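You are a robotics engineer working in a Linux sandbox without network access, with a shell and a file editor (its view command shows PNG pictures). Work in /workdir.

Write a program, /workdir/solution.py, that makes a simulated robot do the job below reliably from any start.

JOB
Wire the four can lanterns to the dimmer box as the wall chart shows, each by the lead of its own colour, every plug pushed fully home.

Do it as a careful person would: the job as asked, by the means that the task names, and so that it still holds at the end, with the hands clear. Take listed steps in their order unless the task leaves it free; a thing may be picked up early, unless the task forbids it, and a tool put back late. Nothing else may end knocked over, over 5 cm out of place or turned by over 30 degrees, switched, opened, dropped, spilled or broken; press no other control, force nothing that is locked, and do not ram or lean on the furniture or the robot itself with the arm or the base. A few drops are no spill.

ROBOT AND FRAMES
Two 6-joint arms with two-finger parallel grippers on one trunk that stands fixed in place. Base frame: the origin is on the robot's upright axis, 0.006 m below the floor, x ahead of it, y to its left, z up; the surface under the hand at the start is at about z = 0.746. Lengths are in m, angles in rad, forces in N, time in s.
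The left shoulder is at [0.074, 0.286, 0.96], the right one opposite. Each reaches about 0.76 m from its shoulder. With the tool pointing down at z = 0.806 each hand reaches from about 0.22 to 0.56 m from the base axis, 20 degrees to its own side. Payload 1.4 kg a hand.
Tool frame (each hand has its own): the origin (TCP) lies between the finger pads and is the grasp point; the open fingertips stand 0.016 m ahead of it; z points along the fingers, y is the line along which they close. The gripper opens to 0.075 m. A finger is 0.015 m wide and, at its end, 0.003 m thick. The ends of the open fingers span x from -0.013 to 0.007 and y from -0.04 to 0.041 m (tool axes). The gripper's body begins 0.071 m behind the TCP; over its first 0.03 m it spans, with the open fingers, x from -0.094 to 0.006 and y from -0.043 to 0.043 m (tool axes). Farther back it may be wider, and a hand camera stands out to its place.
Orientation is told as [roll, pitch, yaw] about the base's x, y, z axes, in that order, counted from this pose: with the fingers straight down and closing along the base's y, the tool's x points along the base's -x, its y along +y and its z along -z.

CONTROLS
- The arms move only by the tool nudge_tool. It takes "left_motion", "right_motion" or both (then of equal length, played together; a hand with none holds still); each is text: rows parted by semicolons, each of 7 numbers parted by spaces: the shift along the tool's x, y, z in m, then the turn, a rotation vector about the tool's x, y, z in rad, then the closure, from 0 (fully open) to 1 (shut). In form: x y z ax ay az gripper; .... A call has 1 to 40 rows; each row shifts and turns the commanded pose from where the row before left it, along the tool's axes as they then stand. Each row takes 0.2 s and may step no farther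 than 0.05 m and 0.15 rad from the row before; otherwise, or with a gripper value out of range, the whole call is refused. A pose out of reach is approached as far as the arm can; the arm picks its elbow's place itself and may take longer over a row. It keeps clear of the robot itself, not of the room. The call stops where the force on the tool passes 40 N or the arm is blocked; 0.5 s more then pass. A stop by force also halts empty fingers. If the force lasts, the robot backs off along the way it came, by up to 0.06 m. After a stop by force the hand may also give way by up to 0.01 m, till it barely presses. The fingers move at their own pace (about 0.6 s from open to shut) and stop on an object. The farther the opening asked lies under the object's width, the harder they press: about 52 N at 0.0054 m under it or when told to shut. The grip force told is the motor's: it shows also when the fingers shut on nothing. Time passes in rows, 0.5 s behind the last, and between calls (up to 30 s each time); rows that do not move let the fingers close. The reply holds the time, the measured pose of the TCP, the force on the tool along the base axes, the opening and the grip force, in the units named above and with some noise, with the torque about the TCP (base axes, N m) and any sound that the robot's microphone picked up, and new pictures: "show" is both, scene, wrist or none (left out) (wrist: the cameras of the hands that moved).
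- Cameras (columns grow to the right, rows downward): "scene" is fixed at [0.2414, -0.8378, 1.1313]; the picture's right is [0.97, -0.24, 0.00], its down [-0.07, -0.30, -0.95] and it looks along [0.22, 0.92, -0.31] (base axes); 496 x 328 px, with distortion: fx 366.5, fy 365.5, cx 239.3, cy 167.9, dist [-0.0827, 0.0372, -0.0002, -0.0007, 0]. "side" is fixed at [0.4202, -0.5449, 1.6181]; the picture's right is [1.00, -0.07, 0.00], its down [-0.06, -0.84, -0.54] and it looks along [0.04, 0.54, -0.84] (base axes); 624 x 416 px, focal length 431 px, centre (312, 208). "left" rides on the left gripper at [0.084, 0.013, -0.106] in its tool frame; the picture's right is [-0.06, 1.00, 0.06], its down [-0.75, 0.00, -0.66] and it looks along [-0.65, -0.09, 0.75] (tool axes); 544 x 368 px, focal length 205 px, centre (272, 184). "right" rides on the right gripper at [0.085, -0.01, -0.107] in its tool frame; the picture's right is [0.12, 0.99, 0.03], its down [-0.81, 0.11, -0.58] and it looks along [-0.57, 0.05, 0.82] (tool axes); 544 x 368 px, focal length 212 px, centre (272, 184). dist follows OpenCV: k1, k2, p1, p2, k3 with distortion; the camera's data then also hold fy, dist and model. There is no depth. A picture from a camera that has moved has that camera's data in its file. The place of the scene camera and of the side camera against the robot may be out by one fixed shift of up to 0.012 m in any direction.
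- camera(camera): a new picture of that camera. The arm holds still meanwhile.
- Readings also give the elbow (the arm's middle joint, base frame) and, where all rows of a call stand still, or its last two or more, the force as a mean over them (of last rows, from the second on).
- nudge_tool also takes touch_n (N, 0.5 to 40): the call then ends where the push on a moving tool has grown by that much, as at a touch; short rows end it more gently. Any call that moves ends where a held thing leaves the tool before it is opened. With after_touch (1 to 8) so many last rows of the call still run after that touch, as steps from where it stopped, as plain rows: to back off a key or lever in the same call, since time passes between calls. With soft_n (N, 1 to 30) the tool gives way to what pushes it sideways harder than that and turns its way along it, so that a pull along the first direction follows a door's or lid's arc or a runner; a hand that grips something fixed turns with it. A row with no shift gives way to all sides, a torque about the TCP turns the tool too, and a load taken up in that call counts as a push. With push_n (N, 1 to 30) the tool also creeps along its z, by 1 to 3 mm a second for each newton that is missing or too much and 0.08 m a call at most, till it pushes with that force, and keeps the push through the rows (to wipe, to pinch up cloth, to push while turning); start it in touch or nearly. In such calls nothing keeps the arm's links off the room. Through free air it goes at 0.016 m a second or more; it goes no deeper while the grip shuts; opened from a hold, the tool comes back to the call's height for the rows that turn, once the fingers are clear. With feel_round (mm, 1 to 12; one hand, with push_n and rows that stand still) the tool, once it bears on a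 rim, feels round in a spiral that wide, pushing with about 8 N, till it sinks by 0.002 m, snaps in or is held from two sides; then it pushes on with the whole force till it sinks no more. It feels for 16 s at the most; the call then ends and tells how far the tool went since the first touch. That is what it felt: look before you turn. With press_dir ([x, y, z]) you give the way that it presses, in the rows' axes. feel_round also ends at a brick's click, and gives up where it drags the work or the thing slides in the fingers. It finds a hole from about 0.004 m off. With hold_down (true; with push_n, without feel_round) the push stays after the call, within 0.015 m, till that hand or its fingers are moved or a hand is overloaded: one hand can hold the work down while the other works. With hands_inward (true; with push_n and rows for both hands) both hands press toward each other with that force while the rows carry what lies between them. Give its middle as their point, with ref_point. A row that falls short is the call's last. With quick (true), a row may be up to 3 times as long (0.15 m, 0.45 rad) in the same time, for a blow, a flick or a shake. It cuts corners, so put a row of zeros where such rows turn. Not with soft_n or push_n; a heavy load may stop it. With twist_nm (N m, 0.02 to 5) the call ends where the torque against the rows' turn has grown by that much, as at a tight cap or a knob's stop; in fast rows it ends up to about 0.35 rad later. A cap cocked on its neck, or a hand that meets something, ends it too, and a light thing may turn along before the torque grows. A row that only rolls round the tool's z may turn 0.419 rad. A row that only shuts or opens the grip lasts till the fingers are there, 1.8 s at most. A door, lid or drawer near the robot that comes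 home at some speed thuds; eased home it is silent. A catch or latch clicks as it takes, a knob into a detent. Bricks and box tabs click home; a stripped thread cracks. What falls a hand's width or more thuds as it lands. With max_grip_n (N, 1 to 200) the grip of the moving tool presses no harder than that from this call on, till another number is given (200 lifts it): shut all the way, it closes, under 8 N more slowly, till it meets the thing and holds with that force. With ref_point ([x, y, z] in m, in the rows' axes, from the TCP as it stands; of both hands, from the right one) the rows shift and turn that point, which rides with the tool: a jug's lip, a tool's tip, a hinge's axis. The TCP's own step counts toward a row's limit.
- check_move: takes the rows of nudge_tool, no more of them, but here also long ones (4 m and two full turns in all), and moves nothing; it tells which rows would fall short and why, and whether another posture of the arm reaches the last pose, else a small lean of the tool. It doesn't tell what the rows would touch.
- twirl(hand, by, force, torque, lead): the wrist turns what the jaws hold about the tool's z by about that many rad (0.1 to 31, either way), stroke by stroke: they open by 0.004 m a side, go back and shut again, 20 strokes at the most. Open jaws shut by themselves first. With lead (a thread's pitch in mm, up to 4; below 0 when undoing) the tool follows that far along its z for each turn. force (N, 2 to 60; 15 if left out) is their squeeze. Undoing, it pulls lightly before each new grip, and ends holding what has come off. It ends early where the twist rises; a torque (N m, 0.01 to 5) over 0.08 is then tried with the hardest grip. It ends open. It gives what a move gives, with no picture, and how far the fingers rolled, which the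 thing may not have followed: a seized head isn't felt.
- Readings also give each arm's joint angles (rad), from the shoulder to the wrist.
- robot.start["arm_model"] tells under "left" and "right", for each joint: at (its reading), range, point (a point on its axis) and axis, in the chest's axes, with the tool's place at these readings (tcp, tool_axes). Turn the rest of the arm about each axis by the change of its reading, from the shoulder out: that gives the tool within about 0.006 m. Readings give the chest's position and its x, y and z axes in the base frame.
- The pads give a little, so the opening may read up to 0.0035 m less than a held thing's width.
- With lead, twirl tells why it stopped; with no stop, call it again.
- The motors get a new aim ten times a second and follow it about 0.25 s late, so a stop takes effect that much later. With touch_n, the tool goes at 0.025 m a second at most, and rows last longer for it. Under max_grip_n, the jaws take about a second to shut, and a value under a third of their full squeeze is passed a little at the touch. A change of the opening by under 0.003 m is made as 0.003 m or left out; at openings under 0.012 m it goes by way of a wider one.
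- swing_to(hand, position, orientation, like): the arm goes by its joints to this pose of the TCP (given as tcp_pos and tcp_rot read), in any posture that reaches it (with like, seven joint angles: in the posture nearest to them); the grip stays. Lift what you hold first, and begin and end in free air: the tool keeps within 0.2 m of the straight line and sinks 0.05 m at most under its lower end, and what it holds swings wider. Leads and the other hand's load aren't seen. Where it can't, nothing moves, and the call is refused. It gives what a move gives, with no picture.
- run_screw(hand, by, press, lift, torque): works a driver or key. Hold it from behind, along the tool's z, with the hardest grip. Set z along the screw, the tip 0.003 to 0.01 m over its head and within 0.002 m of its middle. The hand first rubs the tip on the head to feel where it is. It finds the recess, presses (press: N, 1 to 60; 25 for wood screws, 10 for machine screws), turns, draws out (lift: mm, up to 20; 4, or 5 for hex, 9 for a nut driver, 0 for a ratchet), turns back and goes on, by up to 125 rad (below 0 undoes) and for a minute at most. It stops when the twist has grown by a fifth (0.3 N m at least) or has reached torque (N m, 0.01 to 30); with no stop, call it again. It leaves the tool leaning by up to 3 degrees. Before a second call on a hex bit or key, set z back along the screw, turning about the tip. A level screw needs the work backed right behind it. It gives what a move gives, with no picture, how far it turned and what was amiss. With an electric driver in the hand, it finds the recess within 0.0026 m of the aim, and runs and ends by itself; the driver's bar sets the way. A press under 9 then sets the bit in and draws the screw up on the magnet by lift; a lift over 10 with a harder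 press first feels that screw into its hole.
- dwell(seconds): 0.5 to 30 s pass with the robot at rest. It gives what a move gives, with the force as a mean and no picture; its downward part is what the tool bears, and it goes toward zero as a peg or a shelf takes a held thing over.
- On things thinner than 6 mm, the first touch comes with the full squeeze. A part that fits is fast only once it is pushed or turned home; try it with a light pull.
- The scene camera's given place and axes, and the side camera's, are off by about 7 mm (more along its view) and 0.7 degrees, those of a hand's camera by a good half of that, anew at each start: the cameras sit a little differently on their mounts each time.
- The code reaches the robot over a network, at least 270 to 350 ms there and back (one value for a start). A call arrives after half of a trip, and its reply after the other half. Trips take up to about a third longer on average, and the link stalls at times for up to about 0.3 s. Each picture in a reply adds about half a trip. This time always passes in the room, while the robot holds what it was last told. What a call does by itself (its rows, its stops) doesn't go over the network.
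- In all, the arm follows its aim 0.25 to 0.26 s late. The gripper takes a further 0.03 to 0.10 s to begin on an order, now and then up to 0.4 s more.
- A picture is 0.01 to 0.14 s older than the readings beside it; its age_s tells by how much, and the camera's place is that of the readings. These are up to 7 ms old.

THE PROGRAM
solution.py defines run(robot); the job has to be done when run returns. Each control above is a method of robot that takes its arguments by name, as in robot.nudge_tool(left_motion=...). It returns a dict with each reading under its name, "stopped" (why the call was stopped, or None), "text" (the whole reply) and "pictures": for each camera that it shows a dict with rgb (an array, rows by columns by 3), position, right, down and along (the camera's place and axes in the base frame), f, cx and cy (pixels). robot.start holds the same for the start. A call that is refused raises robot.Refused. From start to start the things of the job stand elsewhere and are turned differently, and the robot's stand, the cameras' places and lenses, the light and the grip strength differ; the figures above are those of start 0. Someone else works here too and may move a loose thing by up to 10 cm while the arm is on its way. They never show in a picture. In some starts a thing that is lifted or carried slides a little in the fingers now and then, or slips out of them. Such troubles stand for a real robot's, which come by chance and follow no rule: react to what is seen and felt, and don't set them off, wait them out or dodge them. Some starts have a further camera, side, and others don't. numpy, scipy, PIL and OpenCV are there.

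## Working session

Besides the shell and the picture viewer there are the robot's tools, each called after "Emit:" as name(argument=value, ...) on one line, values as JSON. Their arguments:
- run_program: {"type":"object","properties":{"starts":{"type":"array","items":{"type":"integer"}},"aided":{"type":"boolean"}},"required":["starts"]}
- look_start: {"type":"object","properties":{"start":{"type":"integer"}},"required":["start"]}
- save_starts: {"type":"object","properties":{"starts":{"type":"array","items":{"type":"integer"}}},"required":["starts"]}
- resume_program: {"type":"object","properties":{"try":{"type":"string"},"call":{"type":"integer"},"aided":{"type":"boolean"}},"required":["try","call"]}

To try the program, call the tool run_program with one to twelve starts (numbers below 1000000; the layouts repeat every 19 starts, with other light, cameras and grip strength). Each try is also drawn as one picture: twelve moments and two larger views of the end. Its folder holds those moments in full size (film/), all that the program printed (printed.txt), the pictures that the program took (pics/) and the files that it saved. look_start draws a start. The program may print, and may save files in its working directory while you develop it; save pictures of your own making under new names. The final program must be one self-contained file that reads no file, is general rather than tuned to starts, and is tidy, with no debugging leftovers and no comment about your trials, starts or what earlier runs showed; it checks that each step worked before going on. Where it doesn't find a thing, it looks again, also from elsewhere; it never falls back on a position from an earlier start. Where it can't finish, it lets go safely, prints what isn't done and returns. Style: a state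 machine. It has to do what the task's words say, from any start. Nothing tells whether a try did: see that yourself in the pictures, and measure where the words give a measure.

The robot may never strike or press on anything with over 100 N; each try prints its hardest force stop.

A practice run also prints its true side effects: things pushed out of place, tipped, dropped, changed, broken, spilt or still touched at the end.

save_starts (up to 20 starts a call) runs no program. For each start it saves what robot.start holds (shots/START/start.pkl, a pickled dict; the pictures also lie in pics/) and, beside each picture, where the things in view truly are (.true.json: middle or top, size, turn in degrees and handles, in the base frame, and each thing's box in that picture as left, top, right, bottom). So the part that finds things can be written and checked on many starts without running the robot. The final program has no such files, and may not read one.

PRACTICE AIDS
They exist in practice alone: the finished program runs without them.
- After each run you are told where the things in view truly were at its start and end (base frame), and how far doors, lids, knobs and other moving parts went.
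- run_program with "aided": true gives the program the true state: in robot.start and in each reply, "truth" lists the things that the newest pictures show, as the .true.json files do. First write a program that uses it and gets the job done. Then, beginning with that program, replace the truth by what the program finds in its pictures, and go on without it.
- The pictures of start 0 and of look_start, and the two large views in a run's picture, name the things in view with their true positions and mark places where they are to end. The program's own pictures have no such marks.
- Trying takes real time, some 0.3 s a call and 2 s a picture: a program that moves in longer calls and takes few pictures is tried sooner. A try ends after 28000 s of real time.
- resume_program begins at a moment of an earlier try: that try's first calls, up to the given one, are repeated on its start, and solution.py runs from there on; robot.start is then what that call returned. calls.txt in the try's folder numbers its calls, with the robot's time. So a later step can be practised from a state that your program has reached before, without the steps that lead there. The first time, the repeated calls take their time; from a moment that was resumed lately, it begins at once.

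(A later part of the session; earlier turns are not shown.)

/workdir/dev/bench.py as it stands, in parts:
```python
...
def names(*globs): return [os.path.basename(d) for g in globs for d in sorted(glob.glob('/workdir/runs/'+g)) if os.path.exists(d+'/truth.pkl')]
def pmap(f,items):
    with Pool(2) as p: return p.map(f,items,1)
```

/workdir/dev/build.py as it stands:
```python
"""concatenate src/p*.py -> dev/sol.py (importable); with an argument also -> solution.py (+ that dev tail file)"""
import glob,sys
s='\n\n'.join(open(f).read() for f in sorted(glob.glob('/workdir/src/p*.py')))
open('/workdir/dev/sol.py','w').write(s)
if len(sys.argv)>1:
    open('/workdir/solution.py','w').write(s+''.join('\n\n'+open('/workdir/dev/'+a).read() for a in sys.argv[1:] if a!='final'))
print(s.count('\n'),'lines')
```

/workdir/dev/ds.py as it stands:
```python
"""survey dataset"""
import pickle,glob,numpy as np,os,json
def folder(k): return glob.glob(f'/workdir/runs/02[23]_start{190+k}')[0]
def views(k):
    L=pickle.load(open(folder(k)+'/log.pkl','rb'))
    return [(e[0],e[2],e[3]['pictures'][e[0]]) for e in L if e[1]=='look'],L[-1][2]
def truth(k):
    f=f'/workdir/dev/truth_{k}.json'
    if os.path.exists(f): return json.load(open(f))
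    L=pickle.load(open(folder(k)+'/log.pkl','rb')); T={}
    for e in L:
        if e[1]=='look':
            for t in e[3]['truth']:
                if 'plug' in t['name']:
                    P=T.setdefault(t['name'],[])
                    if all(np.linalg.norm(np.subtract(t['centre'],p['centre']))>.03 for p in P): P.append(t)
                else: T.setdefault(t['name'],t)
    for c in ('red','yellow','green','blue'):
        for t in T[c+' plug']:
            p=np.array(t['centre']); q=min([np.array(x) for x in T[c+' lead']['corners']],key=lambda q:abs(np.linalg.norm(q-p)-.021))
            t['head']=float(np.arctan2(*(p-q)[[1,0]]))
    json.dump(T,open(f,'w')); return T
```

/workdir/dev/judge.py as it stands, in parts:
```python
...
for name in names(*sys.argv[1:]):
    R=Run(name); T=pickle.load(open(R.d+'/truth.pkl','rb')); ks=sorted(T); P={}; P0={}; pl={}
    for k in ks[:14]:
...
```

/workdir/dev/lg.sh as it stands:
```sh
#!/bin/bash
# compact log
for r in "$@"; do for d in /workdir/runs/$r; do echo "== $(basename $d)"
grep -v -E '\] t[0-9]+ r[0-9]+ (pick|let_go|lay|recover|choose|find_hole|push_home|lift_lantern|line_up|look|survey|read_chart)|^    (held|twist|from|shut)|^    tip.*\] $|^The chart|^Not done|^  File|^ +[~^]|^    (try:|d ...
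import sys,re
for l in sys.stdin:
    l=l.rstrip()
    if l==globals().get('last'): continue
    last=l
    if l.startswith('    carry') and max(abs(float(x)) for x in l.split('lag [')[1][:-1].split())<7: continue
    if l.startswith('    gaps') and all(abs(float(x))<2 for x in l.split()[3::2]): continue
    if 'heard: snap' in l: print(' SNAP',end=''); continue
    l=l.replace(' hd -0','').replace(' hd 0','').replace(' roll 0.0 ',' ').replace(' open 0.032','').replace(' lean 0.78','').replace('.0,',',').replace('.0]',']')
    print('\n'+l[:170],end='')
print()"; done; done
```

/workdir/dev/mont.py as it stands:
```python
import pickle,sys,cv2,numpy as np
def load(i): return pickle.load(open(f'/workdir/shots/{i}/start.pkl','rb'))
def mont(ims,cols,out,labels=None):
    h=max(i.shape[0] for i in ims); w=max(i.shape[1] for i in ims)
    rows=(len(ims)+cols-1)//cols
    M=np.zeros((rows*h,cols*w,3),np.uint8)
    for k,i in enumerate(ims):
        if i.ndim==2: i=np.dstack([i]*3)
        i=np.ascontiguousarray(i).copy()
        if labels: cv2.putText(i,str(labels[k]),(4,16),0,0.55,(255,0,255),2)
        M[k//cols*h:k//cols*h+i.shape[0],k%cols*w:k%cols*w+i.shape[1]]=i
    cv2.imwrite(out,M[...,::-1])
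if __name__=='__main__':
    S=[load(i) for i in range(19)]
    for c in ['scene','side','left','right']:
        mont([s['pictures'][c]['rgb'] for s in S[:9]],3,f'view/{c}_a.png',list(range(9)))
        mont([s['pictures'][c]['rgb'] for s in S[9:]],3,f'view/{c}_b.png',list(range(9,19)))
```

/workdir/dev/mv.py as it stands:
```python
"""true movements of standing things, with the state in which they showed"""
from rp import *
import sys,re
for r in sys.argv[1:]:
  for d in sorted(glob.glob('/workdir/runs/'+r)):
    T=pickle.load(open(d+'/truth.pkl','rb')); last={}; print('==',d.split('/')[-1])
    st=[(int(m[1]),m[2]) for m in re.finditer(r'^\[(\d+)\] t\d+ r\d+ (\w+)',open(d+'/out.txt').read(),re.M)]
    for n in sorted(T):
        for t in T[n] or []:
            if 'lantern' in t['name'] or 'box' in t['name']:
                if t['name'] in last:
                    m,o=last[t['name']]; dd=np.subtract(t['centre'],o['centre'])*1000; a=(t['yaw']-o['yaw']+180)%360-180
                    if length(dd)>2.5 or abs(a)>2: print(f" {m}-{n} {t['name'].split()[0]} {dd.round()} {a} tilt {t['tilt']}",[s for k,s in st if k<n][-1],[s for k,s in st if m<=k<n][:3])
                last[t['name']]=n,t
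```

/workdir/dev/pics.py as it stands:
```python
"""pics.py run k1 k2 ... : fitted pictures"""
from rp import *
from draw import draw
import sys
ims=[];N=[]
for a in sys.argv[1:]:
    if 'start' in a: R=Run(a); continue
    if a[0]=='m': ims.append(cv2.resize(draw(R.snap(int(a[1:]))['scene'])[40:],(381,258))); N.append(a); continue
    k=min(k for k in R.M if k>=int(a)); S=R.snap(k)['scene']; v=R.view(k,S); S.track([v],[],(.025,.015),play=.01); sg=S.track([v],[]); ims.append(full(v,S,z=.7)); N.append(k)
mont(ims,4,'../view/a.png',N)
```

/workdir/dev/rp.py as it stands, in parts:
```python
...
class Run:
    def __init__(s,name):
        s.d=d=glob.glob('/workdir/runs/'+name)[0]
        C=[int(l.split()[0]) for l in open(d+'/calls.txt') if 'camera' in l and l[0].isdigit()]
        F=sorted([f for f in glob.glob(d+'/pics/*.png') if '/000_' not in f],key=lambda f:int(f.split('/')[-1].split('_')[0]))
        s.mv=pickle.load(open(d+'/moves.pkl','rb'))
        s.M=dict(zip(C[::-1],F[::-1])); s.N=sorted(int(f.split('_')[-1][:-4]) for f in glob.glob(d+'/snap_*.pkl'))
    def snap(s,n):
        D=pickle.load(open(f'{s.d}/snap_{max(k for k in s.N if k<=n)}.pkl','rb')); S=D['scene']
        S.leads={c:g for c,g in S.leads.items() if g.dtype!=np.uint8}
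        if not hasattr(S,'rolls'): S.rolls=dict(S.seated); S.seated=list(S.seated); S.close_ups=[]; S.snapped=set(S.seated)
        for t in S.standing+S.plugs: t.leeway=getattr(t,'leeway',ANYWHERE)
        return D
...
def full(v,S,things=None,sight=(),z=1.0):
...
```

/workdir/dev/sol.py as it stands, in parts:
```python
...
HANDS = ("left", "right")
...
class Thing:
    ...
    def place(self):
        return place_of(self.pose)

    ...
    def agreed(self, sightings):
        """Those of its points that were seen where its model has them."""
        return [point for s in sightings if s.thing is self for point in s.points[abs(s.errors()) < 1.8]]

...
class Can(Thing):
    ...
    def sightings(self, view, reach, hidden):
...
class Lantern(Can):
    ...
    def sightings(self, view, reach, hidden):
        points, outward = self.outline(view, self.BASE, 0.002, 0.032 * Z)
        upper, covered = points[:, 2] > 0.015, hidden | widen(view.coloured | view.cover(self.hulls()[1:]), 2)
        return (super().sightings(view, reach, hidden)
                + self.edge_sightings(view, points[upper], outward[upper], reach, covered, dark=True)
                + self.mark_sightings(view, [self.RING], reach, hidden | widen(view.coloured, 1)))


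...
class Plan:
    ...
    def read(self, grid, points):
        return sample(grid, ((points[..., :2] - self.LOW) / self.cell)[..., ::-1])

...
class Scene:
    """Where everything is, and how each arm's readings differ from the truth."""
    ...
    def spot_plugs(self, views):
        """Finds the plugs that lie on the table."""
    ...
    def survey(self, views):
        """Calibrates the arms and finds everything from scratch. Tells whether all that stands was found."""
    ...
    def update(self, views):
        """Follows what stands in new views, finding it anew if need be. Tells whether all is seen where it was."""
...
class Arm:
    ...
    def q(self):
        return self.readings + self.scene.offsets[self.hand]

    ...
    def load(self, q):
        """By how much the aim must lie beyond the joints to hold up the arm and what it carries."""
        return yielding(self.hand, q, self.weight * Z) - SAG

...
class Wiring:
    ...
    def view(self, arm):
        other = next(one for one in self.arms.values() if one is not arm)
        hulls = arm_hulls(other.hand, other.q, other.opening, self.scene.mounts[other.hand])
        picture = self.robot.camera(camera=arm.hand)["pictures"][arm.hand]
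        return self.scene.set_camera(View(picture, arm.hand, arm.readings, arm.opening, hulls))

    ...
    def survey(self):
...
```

```bash
cd /workdir && python3 dev/build.py final; bash dev/lg.sh 055_start764 055_start772 055_start775 | grep -v '^    gaps.*[^f]$' | cut -c1-150; cd dev; python3 mv.py 055_start764 | cut -c1-110
```

```text
2275 lines
== 055_start764

 => 57 right yellow lantern [686 -85] -7 -> ([386, 45], 89) cost 9.02 lean 1.00 hd 15 open 0.075
 => 83 left red lantern [605 163] -5 -> ([605, 63], 43) cost 3.98 lean 0.80 hd -45 open 0.075
    carry [91] lag [ 2.5 -1.2  7.2]
    update 6 ['red [-9.3  5.9] -2'] False
 => 123 right dimmer box [ 533 -115] -10 -> ([598, -127], -10) cost -0.88 lean 0.88 open 0.075
[123] t333 r334 shove_box
    update 6 ['box [25.8 -5.7] 1'] False
 => 161 left red lantern [610  66] 42 -> ([640, 51], 42) cost 1.97 lean 1.00 hd -90 open 0.075
    carry [169] lag [-0.9 -0.7  7.1]
    update 6 ['red [-9.1 19.3] -2'] False
 => 201 left yellow lantern [380  45] 90 -> ([395, 60], 90) cost 1.43 lean 0.80 hd -180 open 0.075
    update 1 ['box [1.7 2. ] -1', 'yellow [-13.9  -8.6] 1']
    update 6 ['box [-1.7 -1.4] 2', 'yellow [15.4 13.6] -0'] False
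 => 241 right dimmer box [ 560 -121] -10 -> ([613, -130], -10) cost -0.88 lean 0.88 open 0.075
[241] t673 r629 shove_box
    update 6 ['box [ 8.3 -1.8] 2'] False
    plugs 6 ryggbb of rryyggbb
 => 277 right dimmer box [ 568 -123] -8 -> ([623, -131], -8) cost -0.88 lean 0.88 open 0.075
[277] t779 r709 shove_box
    update 6 ['box [13.4 -3.6] 2'] False
    plugs 6 rryggbb of rryyggbb
 => 315 right green plug [349 193] 66 -> gB cost 1.14 SNAP
[344] t965 r926 withdraw
    update 6 ['box [ 9. -0.] -5'] False
    plugs 6 rygbb of rryygbb
 => 380 right green plug [ 430 -274] -74 -> gL cost 0.42 SNAP
[407] t1137 r1110 withdraw
    update 12 ['box [-3.1 -4.6] -1'] True
 => 443 right yellow plug [ 453 -421] -110 -> yB cost 1.05 open 0.034 skew [0.  0.  0.2] SNAP
[469] t1307 r1362 withdraw
    plugs 6 rrbb of rrybb
 => 504 left red plug [ 329 -279] -104 -> rB cost 1.65 lean 0.86 open 0.034 skew [0.  0.  0.2]
PICK: the red plug is not where it was
    plugs 6 rrbb of rrybb
 => 537 right red plug [ 329 -279] -103 -> rB cost 1.90 open 0.034 skew [0.  0.  0.4]
    tip [557] [  5.   -9.7 -15.7] MISS
    tip [570] [  4.1 -11.5 -18.3] MISS SNAP
[590] t1652 r1786 withdraw
    update 6 ['red [-6.5 -0.9] 1'] False
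    plugs 6 rb of rybb
 => 626 right red plug [513 113] 68 -> rL cost 2.12 open 0.034 skew [0.  0.  0.2] SNAP
[654] t1830 r1995 withdraw
    update 6 ['yellow [-5.9 -1.1] 1'] False
    plugs 6 b of ybb
 => 691 left blue plug [455 182] 97 -> ([460, 360], 84) cost 2.25 lean 0.50 hd 180
LAY: something holds the left hand back
[705] t1961 r2115 withdraw
    update 6 ['box [-16.8  22.7] -18'] False
 => 743 right blue lantern [ 541 -448] -11 -> ([541, -418], -11) cost 1.46 lean 0.80 hd -30 open 0.075
    carry [751] lag [2.8 1.4 9.2]
 => 783 left blue plug [495 234] 91 -> bB cost 1.61 lean 0.70 roll 0.25
PICK: the blue plug is not held well
[796] t2199 r2305 withdraw
 => 835 left blue plug [499 234] 90 -> bB cost 2.11 lean 0.70 roll 0.25
    carry [858] lag [ 3.1 -4.1  9.2]
LINE_UP: the dimmer box has been moved
[870] t2364 r2500 withdraw
    update 6 ['box [-12.6  38.3] -29'] False
 => 908 right blue lantern [ 540 -417] -10 -> ([525, -387], -59) cost 2.51 lean 0.80 hd 15 open 0.075
 => 948 right blue plug [ 257 -115] -105 -> ([260, -420], -81) cost 2.79 lean 0.10 hd 180
    carry [961] lag [17.6  7.   0.8]
[965] t2610 r2739 withdraw
    update 6 ['box [-2.5 -8.2] 7'] False
    plugs 6 ybb of ygbb
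 => 1006 left yellow lantern [412  65] 88 -> ([382, 80], 88) cost 3.39 lean 0.80 hd -180 open 0.075
    update 6 ['yellow [14.  16.4] -1'] False
 => 1046 left yellow lantern [399  89] 88 -> ([384, 89], 88) cost 3.81 lean 0.80 hd -180 open 0.075
    update 1 ['yellow [-14.7  -8.2] -0']
    update 6 ['yellow [15.1 12.8] -0'] False
 => 1086 left yellow lantern [401  98] 87 -> ([371, 98], 87) cost 4.33 lean 0.80 hd -165 open 0.075
    update 6 ['yellow [10.1 13.5] -0'] False
 => 1126 right blue plug [ 274 -407] -99 -> bL cost 1.18
    tip [1145] [10.1 -5.7 -9.3] MISS
    update 1 ['blue [-1.1 -0.2] 5']
    tip [1158] [  9.5  -8.6 -10.6] MISS
    update 1 ['blue [-1.5 -0.3] 5']
    tip [1171] [  9.8 -11.5 -10.5] MISS
BACK_OFF: the blue plug does not find its socket
[1183] t3232 r3498 withdraw
    update 6 ['green [-6.4 -0.4] 1'] False
 => 1219 right blue plug [ 402 -377] -41 -> bL cost 1.52
    tip [1237] [10.  -1.8 -9.9] MISS
    tip [1250] [ 10.6  -4.3 -10.8] MISS
    tip [1263] [ 10.7  -0.7 -10.8] MISS
BACK_OFF: the blue plug does not find its socket
[1275] t3469 r3863 withdraw
 => 1311 left yellow plug [544  75] 109 -> ([500, 160], 101) cost 1.58 lean 0.50 hd 180
LAY: something holds the left hand back
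[1324] t3596 r3994 withdraw
 => 1362 right blue plug [ 403 -380] -41 -> bL cost 1.99
    tip [1379] [ 9.7 -0.1 -9. ] MISS
    tip [1392] [  9.3   0.8 -10.1] MISS
    tip [1405] [ 10.   -3.2 -10.2] MISS
BACK_OFF: the blue plug does not find its socket
[1417] t3842 r4386 withdraw
    update 6 ['green [-6.  -0.1] 1'] False
[1453] t3938 r4460 finish
== 055_start772

 => 58 left yellow lantern [500  82] 9 -> ([500, 37], 9) cost 7.29 lean 0.80 hd -90 open 0.075
    update 6 ['yellow [-2.8 16.1] -5'] False
 => 98 right green lantern [ 500 -276] 11 -> ([530, -321], 11) cost 6.43 lean 0.80 hd -60 open 0.075
 => 124 right blue lantern [ 662 -317] 4 -> ([647, -347], 28) cost 2.36 lean 1.15 hd 30 open 0.075
    update 6 ['blue [ -6.1 -13.8] -1'] False
 => 164 right green plug [242 105] 74 -> gB cost 1.10 SNAP
[191] t515 r544 withdraw
 => 212 right green plug [ 218 -341] -88 -> gL cost 1.48 lean 0.70 SNAP
[240] t630 r667 withdraw
 => 263 right yellow plug [ 389 -233] -116 -> ([340, -440], -98) cost 2.04 lean 0.20 hd 180
[278] t711 r742 withdraw
 => 304 right red plug [ 332 -383] -47 -> rB cost 1.35 open 0.021 SNAP
[330] t835 r885 withdraw
 => 352 right yellow plug [ 342 -444] -102 -> yB cost 1.43 roll -0.25 SNAP
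[380] t949 r1018 withdraw
 => 402 left yellow lantern [490  42] 2 -> ([520, 42], 2) cost 2.40 lean 0.80 hd -75 open 0.075
    update 6 ['yellow [-2.9 11.4] -0'] True
 => 428 left blue plug [371 290] 62 -> ([380, 240], 77) cost 2.94 lean 0.50
[441] t1091 r1141 withdraw
 => 463 right blue plug [372 267] 84 -> bB cost 3.14 lean 0.86 open 0.021 SNAP
[495] t1226 r1362 withdraw
 => 517 left blue piece [355 -75] -98 -> ([280, -60], -49) cost 2.60 lean 0.20 open 0.021
[531] t1308 r1454 withdraw
 => 553 left blue plug [ 334 -108] -78 -> ([500, 200], 28) cost 2.44 lean 0.50
[569] t1398 r1554 withdraw
 => 589 right yellow plug [431 -35] 31 -> yL cost -0.00 SNAP
[615] t1509 r1687 withdraw
    update 6 ['yellow [7.6 0.8] 0'] True
 => 637 right blue plug [494 185] 36 -> bL cost 0.81 roll 0.25
LINE_UP: something holds the right hand back
    carry [649] lag [-2.9 -2.7 -9.2]
[653] t1594 r1761 withdraw
 => 692 right blue plug [481 196] 42 -> bL cost 0.89 roll 0.25 SNAP
[725] t1781 r2023 withdraw
    update 6 ['yellow [ -3.5 -20.1] 36', 'blue [13.4  8.7] 1'] False
 => 765 right green lantern [ 523 -323] 11 -> ([523, -293], 11) cost 1.45 lean 0.80 hd -60 open 0.075
    update 6 ['green [-7.3  2.8] -2'] True
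 => 791 right green lantern [ 513 -297] 9 -> ([528, -297], 9) cost 1.88 lean 0.80 hd -60 open 0.075
 => 817 right red plug [303  43] 64 -> ([400, 200], 41) cost 1.69 lean 0.50
[834] t2043 r2282 withdraw
 => 860 right green lantern [ 518 -299] 8 -> ([533, -299], 8) cost 2.38 lean 0.80 hd -60 open 0.075
 => 886 right green lantern [ 525 -300] 8 -> ([525, -300], -16) cost 2.96 lean 0.80 hd -30 open 0.075
    update 6 ['green [-5.5  3.2] 1'] True
 => 912 left red plug [403 186] 74 -> rL cost 0.64 open 0.034 skew [ 0.   0.  -0.2] SNAP
[937] t2280 r2519 withdraw
[958] t2325 r2548 finish
All four lanterns are wired.
== 055_start775

 => 58 right blue lantern [ 412 -356] -1 -> ([412, -356], 24) cost 0.95 lean 0.80 hd -60 open 0.075
LIFT_LANTERN: the right arm stopped: stopped in row 6 (right hand): the held thing left the tool; the commanded pose is now the measured one
 => 98 right blue lantern [ 408 -356] -1 -> ([408, -356], 23) cost 1.46 lean 0.80 hd -60 open 0.075
 => 124 right blue lantern [ 409 -357] 21 -> ([424, -357], 21) cost 1.87 lean 0.80 hd -90 open 0.075
 => 150 left yellow plug [412 145] 40 -> yL cost 0.81 SNAP
[175] t445 r458 withdraw
 => 197 right yellow plug [ 396 -241] -70 -> yB cost 0.30 SNAP
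[223] t559 r609 withdraw
 => 245 right red plug [ 307 -262] -69 -> rB cost 1.05 SNAP
[272] t676 r751 withdraw
 => 294 right blue plug [386 172] 50 -> bB cost 1.46 SNAP
[321] t797 r919 withdraw
 => 343 right red plug [298 192] 84 -> rL cost 0.61 lean 0.86 roll 0.5 SNAP
[369] t914 r1073 withdraw
 => 394 right blue plug [ 231 -263] -118 -> ([280, -360], -84) cost 1.59 lean 0.20 hd 180
PICK: the right arm stopped: stopped in row 1 (right hand): the force on the tool passed its limit at 40 N (the readings are from after the stop); the
[405] t995 r1125 withdraw
 => 443 right blue plug [ 230 -263] -119 -> ([280, -360], -83) cost 2.09 lean 0.20 hd 180
[457] t1124 r1240 withdraw
 => 483 right blue plug [ 285 -366] -78 -> bL cost 0.44 SNAP
[514] t1252 r1406 withdraw
 => 540 left green plug [206 259] 141 -> ([340, 240], 56) cost 2.10 lean 0.35 hd 180
[555] t1342 r1480 withdraw
 => 579 left green plug [342 239] 55 -> gB cost 0.98 SNAP
[605] t1461 r1635 withdraw
 => 627 right green plug [ 231 -123] -41 -> ([260, -340], -57) cost 1.89 lean 0.35
[642] t1541 r1710 withdraw
 => 665 right green plug [ 266 -341] -61 -> gL cost 0.35 SNAP
[690] t1655 r1831 withdraw
[712] t1702 r1863 finish
All four lanterns are wired.
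== 055_start764
 60-71 yellow [-315.  130.    0.] 96.0 tilt 0 look ['lay', 'let_go', 'look']
 86-97 red [  4. -98.   0.] 48.0 tilt 0 look ['lay', 'let_go', 'look']
 126-135 dimmer [27. -5.  0.] 1.0 tilt 3 look ['look']
 164-175 red [31. -3.  0.] -2.0 tilt 0 look ['lay', 'let_go', 'look']
 204-215 yellow [34. 22.  0.] -2.0 tilt 0 look ['lay', 'let_go', 'look']
 244-251 dimmer [ 8. -3.  0.] 1.0 tilt 3 look ['look']
 280-289 dimmer [15. -2.  0.] 1.0 tilt 2 look ['look']
 334-354 dimmer [ 8. -3. -1.] -6.0 tilt 2 look ['find_hole', 'push_home', 'let_go']
 580-600 dimmer [ 9. -2.  0.] -3.0 tilt 1 look ['find_hole', 'push_home', 'let_go']
 694-723 dimmer [-17.  23.   0.] -19.0 tilt 1 look ['lay', 'recover', 'lower']
 746-757 blue [-2. 31.  0.] 0.0 tilt 0 look ['lay', 'let_go', 'look']
 842-859 dimmer [-11.  37.   0.] -29.0 tilt 2 line_up ['line_up']
 911-922 blue [-19.  29.   0.] -47.0 tilt 0 look ['lay', 'let_go', 'look']
 951-980 dimmer [-1. -8.  0.] 7.0 tilt 1 look ['lay', 'let_go', 'withdraw']
 1009-1020 yellow [-14.  24.   0.] 0.0 tilt 0 look ['lay', 'let_go', 'look']
 1049-1060 yellow [3. 9. 0.] 0.0 tilt 0 look ['lay', 'let_go', 'look']
 1089-1100 yellow [-16.   5.   0.] -1.0 tilt 0 look ['lay', 'let_go', 'look']
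 1142-1151 blue [-2. -2.  0.] 4.0 tilt 0 line_up ['find_hole', 'back_off', 'line_up']
 1155-1164 blue [-2. -1.  0.] 6.0 tilt 0 line_up ['find_hole', 'back_off', 'line_up']
 1260-1285 blue [ 0. -2.  0.] 3.0 tilt 0 look ['find_hole', 'back_off', 'recover']
```

```bash
cd /workdir/dev && sed -i 's/(pick|let_go|lay/(withdraw|pick|let_go|lay/' lg.sh && cat > t_lift.py <<'P'
"""true error of lantern moves in the axes of the grip's heading"""
from rp import *
import re,sys
O=[]
for d in sorted(glob.glob('/workdir/runs/'+sys.argv[1])):
    T=pickle.load(open(d+'/truth.pkl','rb')); txt=open(d+'/out.txt').read(); mv=pickle.load(open(d+'/moves.pkl','rb'))
    for m in re.finditer(r'=> (\d+) (\w+) (\w+) lantern \[ *(-?\d+) +(-?\d+)\] (-?\d+) -> \(\[(\S+), (\S+)\], (-?\d+)\) cost \S+ lean (\S+) hd (-?\d+)',txt):
        n=int(m[1]); x,y,h,gx,gy,gh,lean,hd=map(float,m.groups()[3:])
        f=lambda ks:[t for k in ks for t in T[k] or [] if t['name'].startswith(m[3]+' can')]
        a,b=f([k for k in sorted(T) if k<=n+3]),f([k for k in sorted(T) if k>n+8])
        if not(a and b): continue
        e=(np.subtract(b[0]['centre'],a[-1]['centre'])[:2]*1000-(gx-x,gy-y))@(1,1j)*np.exp(-1j*np.radians(gh+hd))
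        w=[round(q[6]*1000,1) for q in mv if n+4<q[1]<=n+10]
        O.append((lean,e.real,f'{d[-3:]} {n} {m[2][0]} lean {lean} far {np.hypot(gx-x,gy-y):.0f} err {e.real:.0f} {e.imag:.0f} yaw {(b[0]["yaw"]-a[-1]["yaw"]-gh+h+180)%360-180:.0f} w {w[0]} {w[3]}'))
O.sort(); print(' | '.join(o[2] for o in O))
P
python3 t_lift.py '055_*'; python3 pics.py 055_start764 m57 m241 m315 m1126 1136 1139 1142 1376
```

```text
766 90 l lean 0.8 far 42 err -12 -1 yaw -2 w 65.1 65.1 | 766 130 l lean 0.8 far 15 err -12 4 yaw 1 w 65.1 65.1 | 770 347 r lean 0.8 far 42 err -10 -2 yaw -3 w 65.2 65.2 | 764 1046 l lean 0.8 far 15 err -10 18 yaw 0 w 59.9 59.9 | 764 1006 l lean 0.8 far 34 err -10 16 yaw 0 w 60.2 60.2 | 772 402 l lean 0.8 far 30 err -9 -12 yaw -1 w 63.2 63.2 | 770 70 l lean 0.8 far 42 err -7 4 yaw 1 w 63.0 63.0 | 764 201 l lean 0.8 far 21 err -7 19 yaw -2 w 59.7 59.7 | 772 765 r lean 0.8 far 30 err -5 -10 yaw -2 w 65.3 65.3 | 772 791 r lean 0.8 far 15 err -5 -9 yaw -1 w 65.3 65.3 | 772 860 r lean 0.8 far 15 err -4 -6 yaw -2 w 65.3 65.3 | 762 463 l lean 0.8 far 42 err -4 1 yaw 1 w 60.0 60.0 | 772 58 l lean 0.8 far 45 err -4 -7 yaw -6 w 65.3 64.9 | 776 58 r lean 0.8 far 34 err -4 -10 yaw 0 w 65.5 65.5 | 775 58 r lean 0.8 far 0 err -3 -2 yaw -25 w 62.6 0.0 | 772 98 r lean 0.8 far 54 err -3 -5 yaw -1 w 65.3 65.3 | 772 886 r lean 0.8 far 0 err -3 -7 yaw 2 w 65.3 65.3 | 762 84 r lean 0.8 far 0 err -2 -9 yaw 1 w 60.0 60.0 | 764 908 r lean 0.8 far 34 err -2 -3 yaw 2 w 59.9 59.7 | 764 743 r lean 0.8 far 30 err -2 -1 yaw 0 w 61.8 61.8 | 762 58 l lean 0.8 far 42 err -2 -2 yaw 0 w 61.6 61.6 | 764 1086 l lean 0.8 far 30 err -2 15 yaw -1 w 59.1 59.1 | 768 58 l lean 0.8 far 30 err -2 2 yaw 0 w 61.2 61.2 | 778 658 l lean 0.8 far 45 err -2 -1 yaw -1 w 59.0 59.0 | 765 678 r lean 0.8 far 45 err 1 -3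 yaw -1 w 62.6 62.6 | 775 98 r lean 0.8 far 0 err 1 -0 yaw -2 w 62.6 62.6 | 775 124 r lean 0.8 far 15 err 2 -1 yaw 0 w 62.6 62.6 | 767 327 r lean 0.8 far 311 err 2 2 yaw 1 w 59.0 59.0 | 767 58 l lean 0.8 far 42 err 3 1 yaw 1 w 59.2 59.2 | 763 184 r lean 0.8 far 30 err 3 0 yaw 0 w 58.9 58.9 | 763 58 r lean 0.8 far 21 err 4 -0 yaw -1 w 58.9 58.9 | 764 83 l lean 0.8 far 100 err 4 2 yaw 0 w 59.1 59.1 | 765 110 l lean 0.8 far 64 err 9 -7 yaw 0 w 62.6 62.6 | 765 58 l lean 0.8 far 101 err 14 -1 yaw -1 w 62.6 62.6 | 764 161 l lean 1.0 far 34 err -8 9 yaw -2 w 60.2 59.7 | 766 64 r lean 1.0 far 122 err -3 -15 yaw -1 w 65.1 65.1 | 764 57 r lean 1.0 far 327 err 4 15 yaw 0 w 59.9 59.7 | 778 58 r lean 1.0 far 340 err 9 -6 yaw 1 w 60.8 60.8 | 772 124 r lean 1.15 far 34 err -0 4 yaw 1 w 65.3 65.3 | 765 84 r lean 1.15 far 47 err -0 2 yaw 0 w 62.6 62.6 | 778 84 r lean 1.15 far 300 err 4 -2 yaw 1 w 59.0 59.0
```

View /workdir/view/a.png

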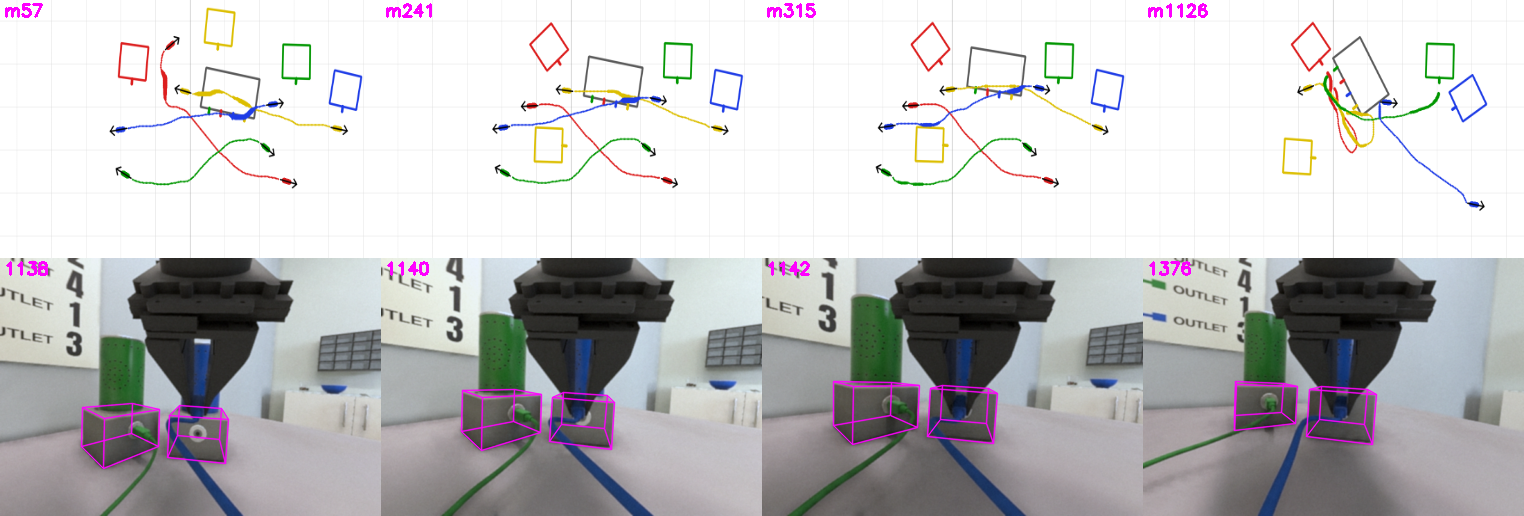

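```bash
cd /workdir/dev && cat t_survey.py bench.py; python3 t_survey.py '055_*' 2>&1 | cut -c1-220
```

```text
import os; os.environ['OMP_NUM_THREADS']='1'; os.environ['OPENBLAS_NUM_THREADS']='1'
from sol import *
import ds,sys,time,pickle
np.set_printoptions(precision=1,suppress=True,linewidth=200)
def read(r,h):
    T=shift(r[h+'_tcp_pos']); T[:3,:3]=Rotation.from_euler('xyz',r[h+'_tcp_rot']).as_matrix(); return T@FINGERS_DOWN
def mk(h,r,c,o=[]): return View(c,h,inverse(h,read(r,h)),r[h+'_width'],o)
def load(k,use=(0,1,2,3,4,5,7)):
    V,st=ds.views(k); S=Scene(0.741)
    for h in HANDS: S.mounts[h]=true_mount([mk(h,st,st['pictures'][h])])
    O=dict(left='right',right='left')
    return S,[mk(*v,arm_hulls(O[v[0]],inverse(O[v[0]],read(v[1],O[v[0]])),0,S.mounts[O[v[0]]])) for i,v in enumerate(V) if i//2 in use]
def report(k,S):
    T=ds.truth(k); E=[];A=[];P=[];B=[]
    for t in S.standing:
        n='dimmer box' if t is S.box else t.colour+' can lantern'
        if n in T: E.append(t.place[:2]-T[n]['centre'][:2]); A.append(np.degrees(wrap(t.heading-np.radians(T[n]['yaw']+90))))
    for p in S.plugs:
        t=min(T[p.colour+' plug'],key=lambda t:length(p.place-t['centre'])); P.append(length((p.place-t['centre'])[:2]-np.mean(E,0))); B.append(np.degrees(wrap(p.heading-t['head'])))
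    return f"{k} tab {1000*(S.table-T['blue can lantern']['foot_top_z'][0]):.1f} s {S.scale/(T['blue can lantern']['size'][2]/.167):.3f} shift {np.mean(E,0)*1000} dev {length(E-np.mean(E,0)).max()*1000:.1f} yaw {np.array(A)} plugs {len(P)} {max(P)*1000:.1f} {max(np.abs(B)):.0f}"
def one(k):
    S,views=load(k); t=time.time(); ok=S.survey(views)
    if not ok: return f'{k} failed'
    o=report(k,S)+f' t {time.time()-t:.0f} '+''
    t=time.time(); S.trace_leads(views[:8]); o+=f'trace {time.time()-t:.1f} '+str([round(len(l)*4/S.scale) for l in S.leads.values()])
    o+=' haven '+str([round(length(h.place-S.box.place)*1000) for h in S.havens()])+' pin '+str({c:round(l.distance(S.other_leads(None)).min()*1000) for c,l in S.lanterns.items() if l.distance(S.other_leads(None)).min()<0.002})
    pickle.dump(S,open(f'scene_{k}.pkl','wb')); return o
if __name__=='__main__':
    from multiprocessing import Pool
    cv2.setNumThreads(1)
    for o in Pool(2).imap(one,[int(a) for a in sys.argv[1:]] or range(19)): print(o,flush=True)
"""all logged LOOKs with truth. looks(glob) yields (Run, n, call numbers of views, truth poses in my frame, true plugs)"""
from rp import *
import re,os
from multiprocessing import Pool
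cv2.setNumThreads(1)
def looks(name):
    R=Run(name); T=pickle.load(open(R.d+'/truth.pkl','rb'))
    st=[(int(m[1]),m[2]) for m in re.finditer(r'^\[(\d+)\] t\d+ r\d+ (\w+)',open(R.d+'/out.txt').read(),re.M)]
    G=None; P={}; out=[]
    for (n,a),(m,b) in itertools.pairwise(st):
        if a=='look' and b=='choose':
            ks=[k for k in sorted(R.M) if n<k<=m]; plugs={}
            for k in ks:
                for t in T[k]:
                    if 'lantern' in t['name'] or 'box' in t['name']: P[t['name'].split()[0].replace('dimmer','box')]=t
                    elif 'plug' in t['name']: plugs[t['name'],*np.round(np.array(t['centre'])/.004)]=t
            if G is None:
                S=R.snap(m)['scene']; a=np.array([t.place[:2]@(1,1j) for t in S.standing]); b=np.array([np.array(P[t.colour]['centre'][:2])@(1,1j) for t in S.standing])
                k=((a-a.mean())*(b-b.mean()).conj()).sum()/(abs(b-b.mean())**2).sum(); G=k,a.mean()-k*b.mean(); tz=min(P[c]['foot_top_z'][0] for c in COLOURS)
                off={t.colour:round(wrap(t.heading-np.radians(P[t.colour]['yaw']))/(np.pi/2))*np.pi/2 for t in S.standing}
            f=lambda c:(lambda z:np.array([z.real,z.imag,c[2]-tz]))(G[0]*(np.array(c[:2])@(1,1j))+G[1])
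            out.append((n,m,ks,{c:(f(t['centre']),np.radians(t['yaw'])+off[c]+np.angle(G[0])) for c,t in P.items()},[(t['name'].split()[0],f(t['centre']),t['tilt']) for t in plugs.values()]))
    return R,out
def errs(S,P): return {t.colour:(length((t.place-P[t.colour][0])[:2])*1000,np.degrees(wrap(t.heading-P[t.colour][1]))) for t in S.standing}
def bad(E,d=6,a=5): return ' '.join(f'{c}:{e[0]:.0f}/{e[1]:.0f}' for c,e in E.items() if e[0]>d or abs(e[1])>a)
def names(*globs): return [os.path.basename(d) for g in globs for d in sorted(glob.glob('/workdir/runs/'+g)) if os.path.exists(d+'/truth.pkl')]
def pmap(f,items):
    with Pool(2) as p: return p.map(f,items,1)
Traceback (most recent call last):
  File "/workdir/dev/t_survey.py", line 31, in <module>
    for o in Pool(2).imap(one,[int(a) for a in sys.argv[1:]] or range(19)): print(o,flush=True)
                               ~~~^^^
ValueError: invalid literal for int() with base 10: '055_*'
```

```bash
cd /workdir/dev && cat > t_sv.py <<'P'
"""replay surveys + first look of runs with the current code"""
import os; os.environ['OMP_NUM_THREADS']='1'; os.environ['OPENBLAS_NUM_THREADS']='1'
from bench import *
import sys
def load(name):
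    R=Run(name); n0,n1=R.N[:2]; S0=R.snap(n0)['scene']; S=Scene(0.741); S.mounts=S0.mounts; S.chart=S0.chart
    txt=open(R.d+'/out.txt').read(); nc=int(re.search(r'\[(\d+)\] t\d+ r\d+ read_chart',txt)[1])
    V=[R.view(k,S) for k in [k for k in sorted(R.M) if k<=nc][-14:]]
    T=pickle.load(open(R.d+'/truth.pkl','rb')); A={}
    for k in sorted(T):
        if k<=n1:
            for t in T[k]: A[t['name'],*np.round(np.array(t['centre'][:2])/.02)]=t
    return R,S,V,list(A.values()),[k for k in sorted(R.M) if n0<k<=n1]
def rep(S,V,A):
    tr=lambda t:[np.array(a['centre'][:2])@(1,1j) for a in A if a['name']==('dimmer box' if t is S.box else t.colour+(' plug' if isinstance(t,Plug) else ' can lantern'))]
    a=np.array([t.place[:2]@(1,1j) for t in S.standing]); b=np.array([tr(t)[0] for t in S.standing]); k=((a-a.mean())*(b-b.mean()).conj()).sum()/(abs(b-b.mean())**2).sum()
    e=lambda t:min(abs(t.place[:2]@(1,1j)-(k*(x-b.mean())+a.mean())) for x in tr(t))*1000
    sg=S.sightings(V,S.standing,.004); ok=sum(len(t.agreed(sg)) for t in S.standing)/sum(len(s.points)+s.missed for s in sg)
    s=[x for x in A if 'lantern' in x['name']][0]['size'][2]/.167
    return f"k {abs(k):.3f} s {S.scale/s:.3f} dev {max(map(e,S.standing)):.1f} plugs {len(S.plugs)} {max(map(e,S.plugs)):.1f} agree {ok:.2f} play {np.sqrt(np.mean([v.play**2 for v in V]))*1000:.1f}"
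def one(name):
    R,S,V,A,ks=load(name); ok=S.survey(V); o=f'{name[-3:]} {int(ok)} '+rep(S,V,A)
    V=[R.view(k,S) for k in ks[:6]]; S.update(V); S.spot_plugs(V)
    return o+' | '+rep(S,V,A)[15:]
if __name__=='__main__':
    for o in pmap(one,[n for n in names(*sys.argv[1:]) if n[:3] not in('053','054')]): print(o)
P
python3 t_sv.py '055_*' '052_*'
```

```text
762 1 k 0.992 s 0.992 dev 0.4 plugs 8 1.7 agree 0.98 play 2.3 |  dev 0.7 plugs 8 2.6 agree 0.98 play 4.1
763 1 k 0.997 s 0.997 dev 0.8 plugs 8 0.6 agree 0.95 play 2.4 |  dev 1.3 plugs 8 1.7 agree 0.92 play 4.1
764 1 k 0.984 s 0.981 dev 1.7 plugs 8 2.2 agree 0.98 play 3.2 |  dev 1.1 plugs 7 140.5 agree 0.90 play 4.2
765 1 k 1.001 s 0.998 dev 1.1 plugs 8 3.0 agree 0.98 play 2.3 |  dev 1.1 plugs 8 2.3 agree 0.97 play 3.6
766 1 k 0.995 s 0.997 dev 0.6 plugs 8 1.9 agree 0.98 play 2.0 |  dev 0.6 plugs 8 2.1 agree 0.98 play 3.5
767 1 k 0.999 s 0.997 dev 0.9 plugs 8 1.3 agree 0.98 play 1.8 |  dev 1.0 plugs 8 2.8 agree 0.97 play 2.9
768 1 k 0.997 s 0.994 dev 1.3 plugs 8 1.7 agree 0.98 play 1.5 |  dev 1.3 plugs 8 2.1 agree 0.93 play 2.7
770 1 k 1.001 s 0.995 dev 0.5 plugs 8 0.8 agree 0.97 play 1.6 |  dev 0.8 plugs 8 2.6 agree 0.96 play 2.7
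772 1 k 1.000 s 1.001 dev 0.6 plugs 8 1.8 agree 0.97 play 2.3 |  dev 0.9 plugs 8 2.8 agree 0.96 play 3.2
775 1 k 0.997 s 0.997 dev 0.4 plugs 8 1.5 agree 0.95 play 2.3 |  dev 0.6 plugs 8 1.2 agree 0.94 play 3.1
776 1 k 0.999 s 1.001 dev 0.5 plugs 8 1.0 agree 0.98 play 2.4 |  dev 0.6 plugs 8 2.1 agree 0.99 play 3.4
778 1 k 0.998 s 0.994 dev 1.6 plugs 8 2.0 agree 0.97 play 1.8 |  dev 1.6 plugs 8 1.7 agree 0.95 play 3.4
570 1 k 0.995 s 0.994 dev 0.4 plugs 8 0.9 agree 0.99 play 2.0 |  dev 0.8 plugs 8 1.3 agree 0.93 play 3.5
571 1 k 1.000 s 1.002 dev 0.7 plugs 8 1.1 agree 0.99 play 2.0 |  dev 1.0 plugs 8 1.3 agree 0.98 play 3.7
572 1 k 0.997 s 0.997 dev 0.4 plugs 8 1.9 agree 0.98 play 2.2 |  dev 0.8 plugs 8 2.0 agree 0.98 play 3.4
573 1 k 0.997 s 0.998 dev 0.8 plugs 8 0.6 agree 0.96 play 2.2 |  dev 1.0 plugs 8 1.0 agree 0.95 play 4.0
574 1 k 0.995 s 0.994 dev 1.6 plugs 8 1.3 agree 0.99 play 2.0 |  dev 1.4 plugs 8 1.9 agree 0.97 play 3.2
576 1 k 0.995 s 1.001 dev 0.6 plugs 8 1.2 agree 0.98 play 2.0 |  dev 0.8 plugs 8 1.7 agree 0.94 play 3.4
577 1 k 1.001 s 1.004 dev 0.7 plugs 8 0.9 agree 0.97 play 1.9 |  dev 1.0 plugs 8 2.3 agree 0.95 play 3.1
578 1 k 0.996 s 0.995 dev 0.9 plugs 8 1.1 agree 0.98 play 1.9 |  dev 0.9 plugs 8 1.7 agree 0.94 play 3.1
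580 1 k 1.000 s 0.996 dev 0.8 plugs 8 0.9 agree 0.98 play 1.6 |  dev 0.8 plugs 8 3.1 agree 0.98 play 3.2
581 1 k 1.000 s 1.001 dev 0.5 plugs 8 1.1 agree 0.97 play 2.3 |  dev 0.6 plugs 8 2.6 agree 0.94 play 3.4
582 1 k 1.002 s 1.001 dev 0.8 plugs 8 1.7 agree 0.97 play 2.2 |  dev 1.0 plugs 8 3.4 agree 0.96 play 3.1
588 1 k 0.997 s 0.996 dev 1.6 plugs 8 1.0 agree 0.98 play 1.9 |  dev 1.9 plugs 8 1.5 agree 0.94 play 3.2
```

```bash
cd /workdir/dev && python3 - <<'P'
from t_sv import *
R,S,V,A,ks=load('055_start764'); S.survey(V)
print({h:np.round(S.offsets[h]*1000) for h in HANDS},{h:np.round(S.skews[h]*1000) for h in HANDS})
for v in V: print(v.hand[0],np.round(v.play*1000),end='; ')
V=[R.view(k,S) for k in ks[:6]]; S.update(V); S.spot_plugs(V); sg=S.sightings(V,S.standing+S.plugs,.004); print()
for v in V:
    s=[x for x in sg if x.view is v]; print(v.hand[0],np.round(v.play*1000),[(len(t.agreed(s)),sum(len(x.points)+x.missed for x in s if x.thing is t)) for t in S.standing])
print([(p.colour[0],np.round(p.place[:2]*1000)) for p in S.plugs])
mont([full(v,S,S.standing+S.plugs,sg,z=.9) for v in V],3,'../view/a.png',ks)
P
```

```text
{'left': array([  6.,  -1., -11.,  11., -24.,  39.]), 'right': array([ -0., -13.,  13., -58.,  34.,  -4.])} {'left': array([  3., -11.,  -4.]), 'right': array([-1., -4.,  2.])}
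l [ 1. -6.  1.  6.  3.  3.]; l [-0. -0.  3.  3. -3. -0.]; l [ 3.  4. 11. -1. -1.  2.]; l [-3. -0.  5.  1. -1. -2.]; l [  3.   2. -10.  -1.  -0.   1.]; l [-1.  0. -7. -3. -2. -1.]; l [-3. -0. -4. -7.  3. -3.]; r [-0.  3. -0. -1. -1.  0.]; r [ 2.  2.  3. -0.  1.  0.]; r [-1. -4.  0.  3. -0.  1.]; r [-4. -6. -1.  4.  1. -1.]; r [ 1.  4. -1. -6.  4. -3.]; r [ 1.  1. -0. -1. -3. -0.]; r [ 2. -0.  0.  0. -3.  2.]; 
l [-5.  3.  3.  1.  0.  5.] [(2, 2), (0, np.int64(0)), (0, 0), (5, np.int64(10)), (0, 0)]
l [ -9.   2.  -6. -10.   8.  -5.] [(0, 0), (7, np.int64(29)), (5, np.int64(6)), (0, 0), (0, 0)]
l [ 1. -1. -3. -1. -3.  1.] [(24, 24), (2, 2), (7, np.int64(13)), (29, np.int64(29)), (28, np.int64(28))]
r [-0. -0. -1. -4.  3.  1.] [(4, np.int64(4)), (30, np.int64(30)), (0, 0), (5, np.int64(5)), (29, np.int64(29))]
r [ 7.  3.  4.  1.  4. -8.] [(4, np.int64(4)), (0, 0), (33, np.int64(33)), (17, np.int64(18)), (0, 0)]
r [-1. -2. -1.  2. -1. -8.] [(20, 20), (30, np.int64(30)), (3, 3), (0, 0), (29, np.int64(29))]
[('r', array([ 328., -279.])), ('r', array([634.,  72.])), ('y', array([ 450., -425.])), ('y', array([537.,  16.])), ('g', array([ 405., -219.])), ('b', array([ 507., -240.])), ('b', array([448., 203.]))]
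```

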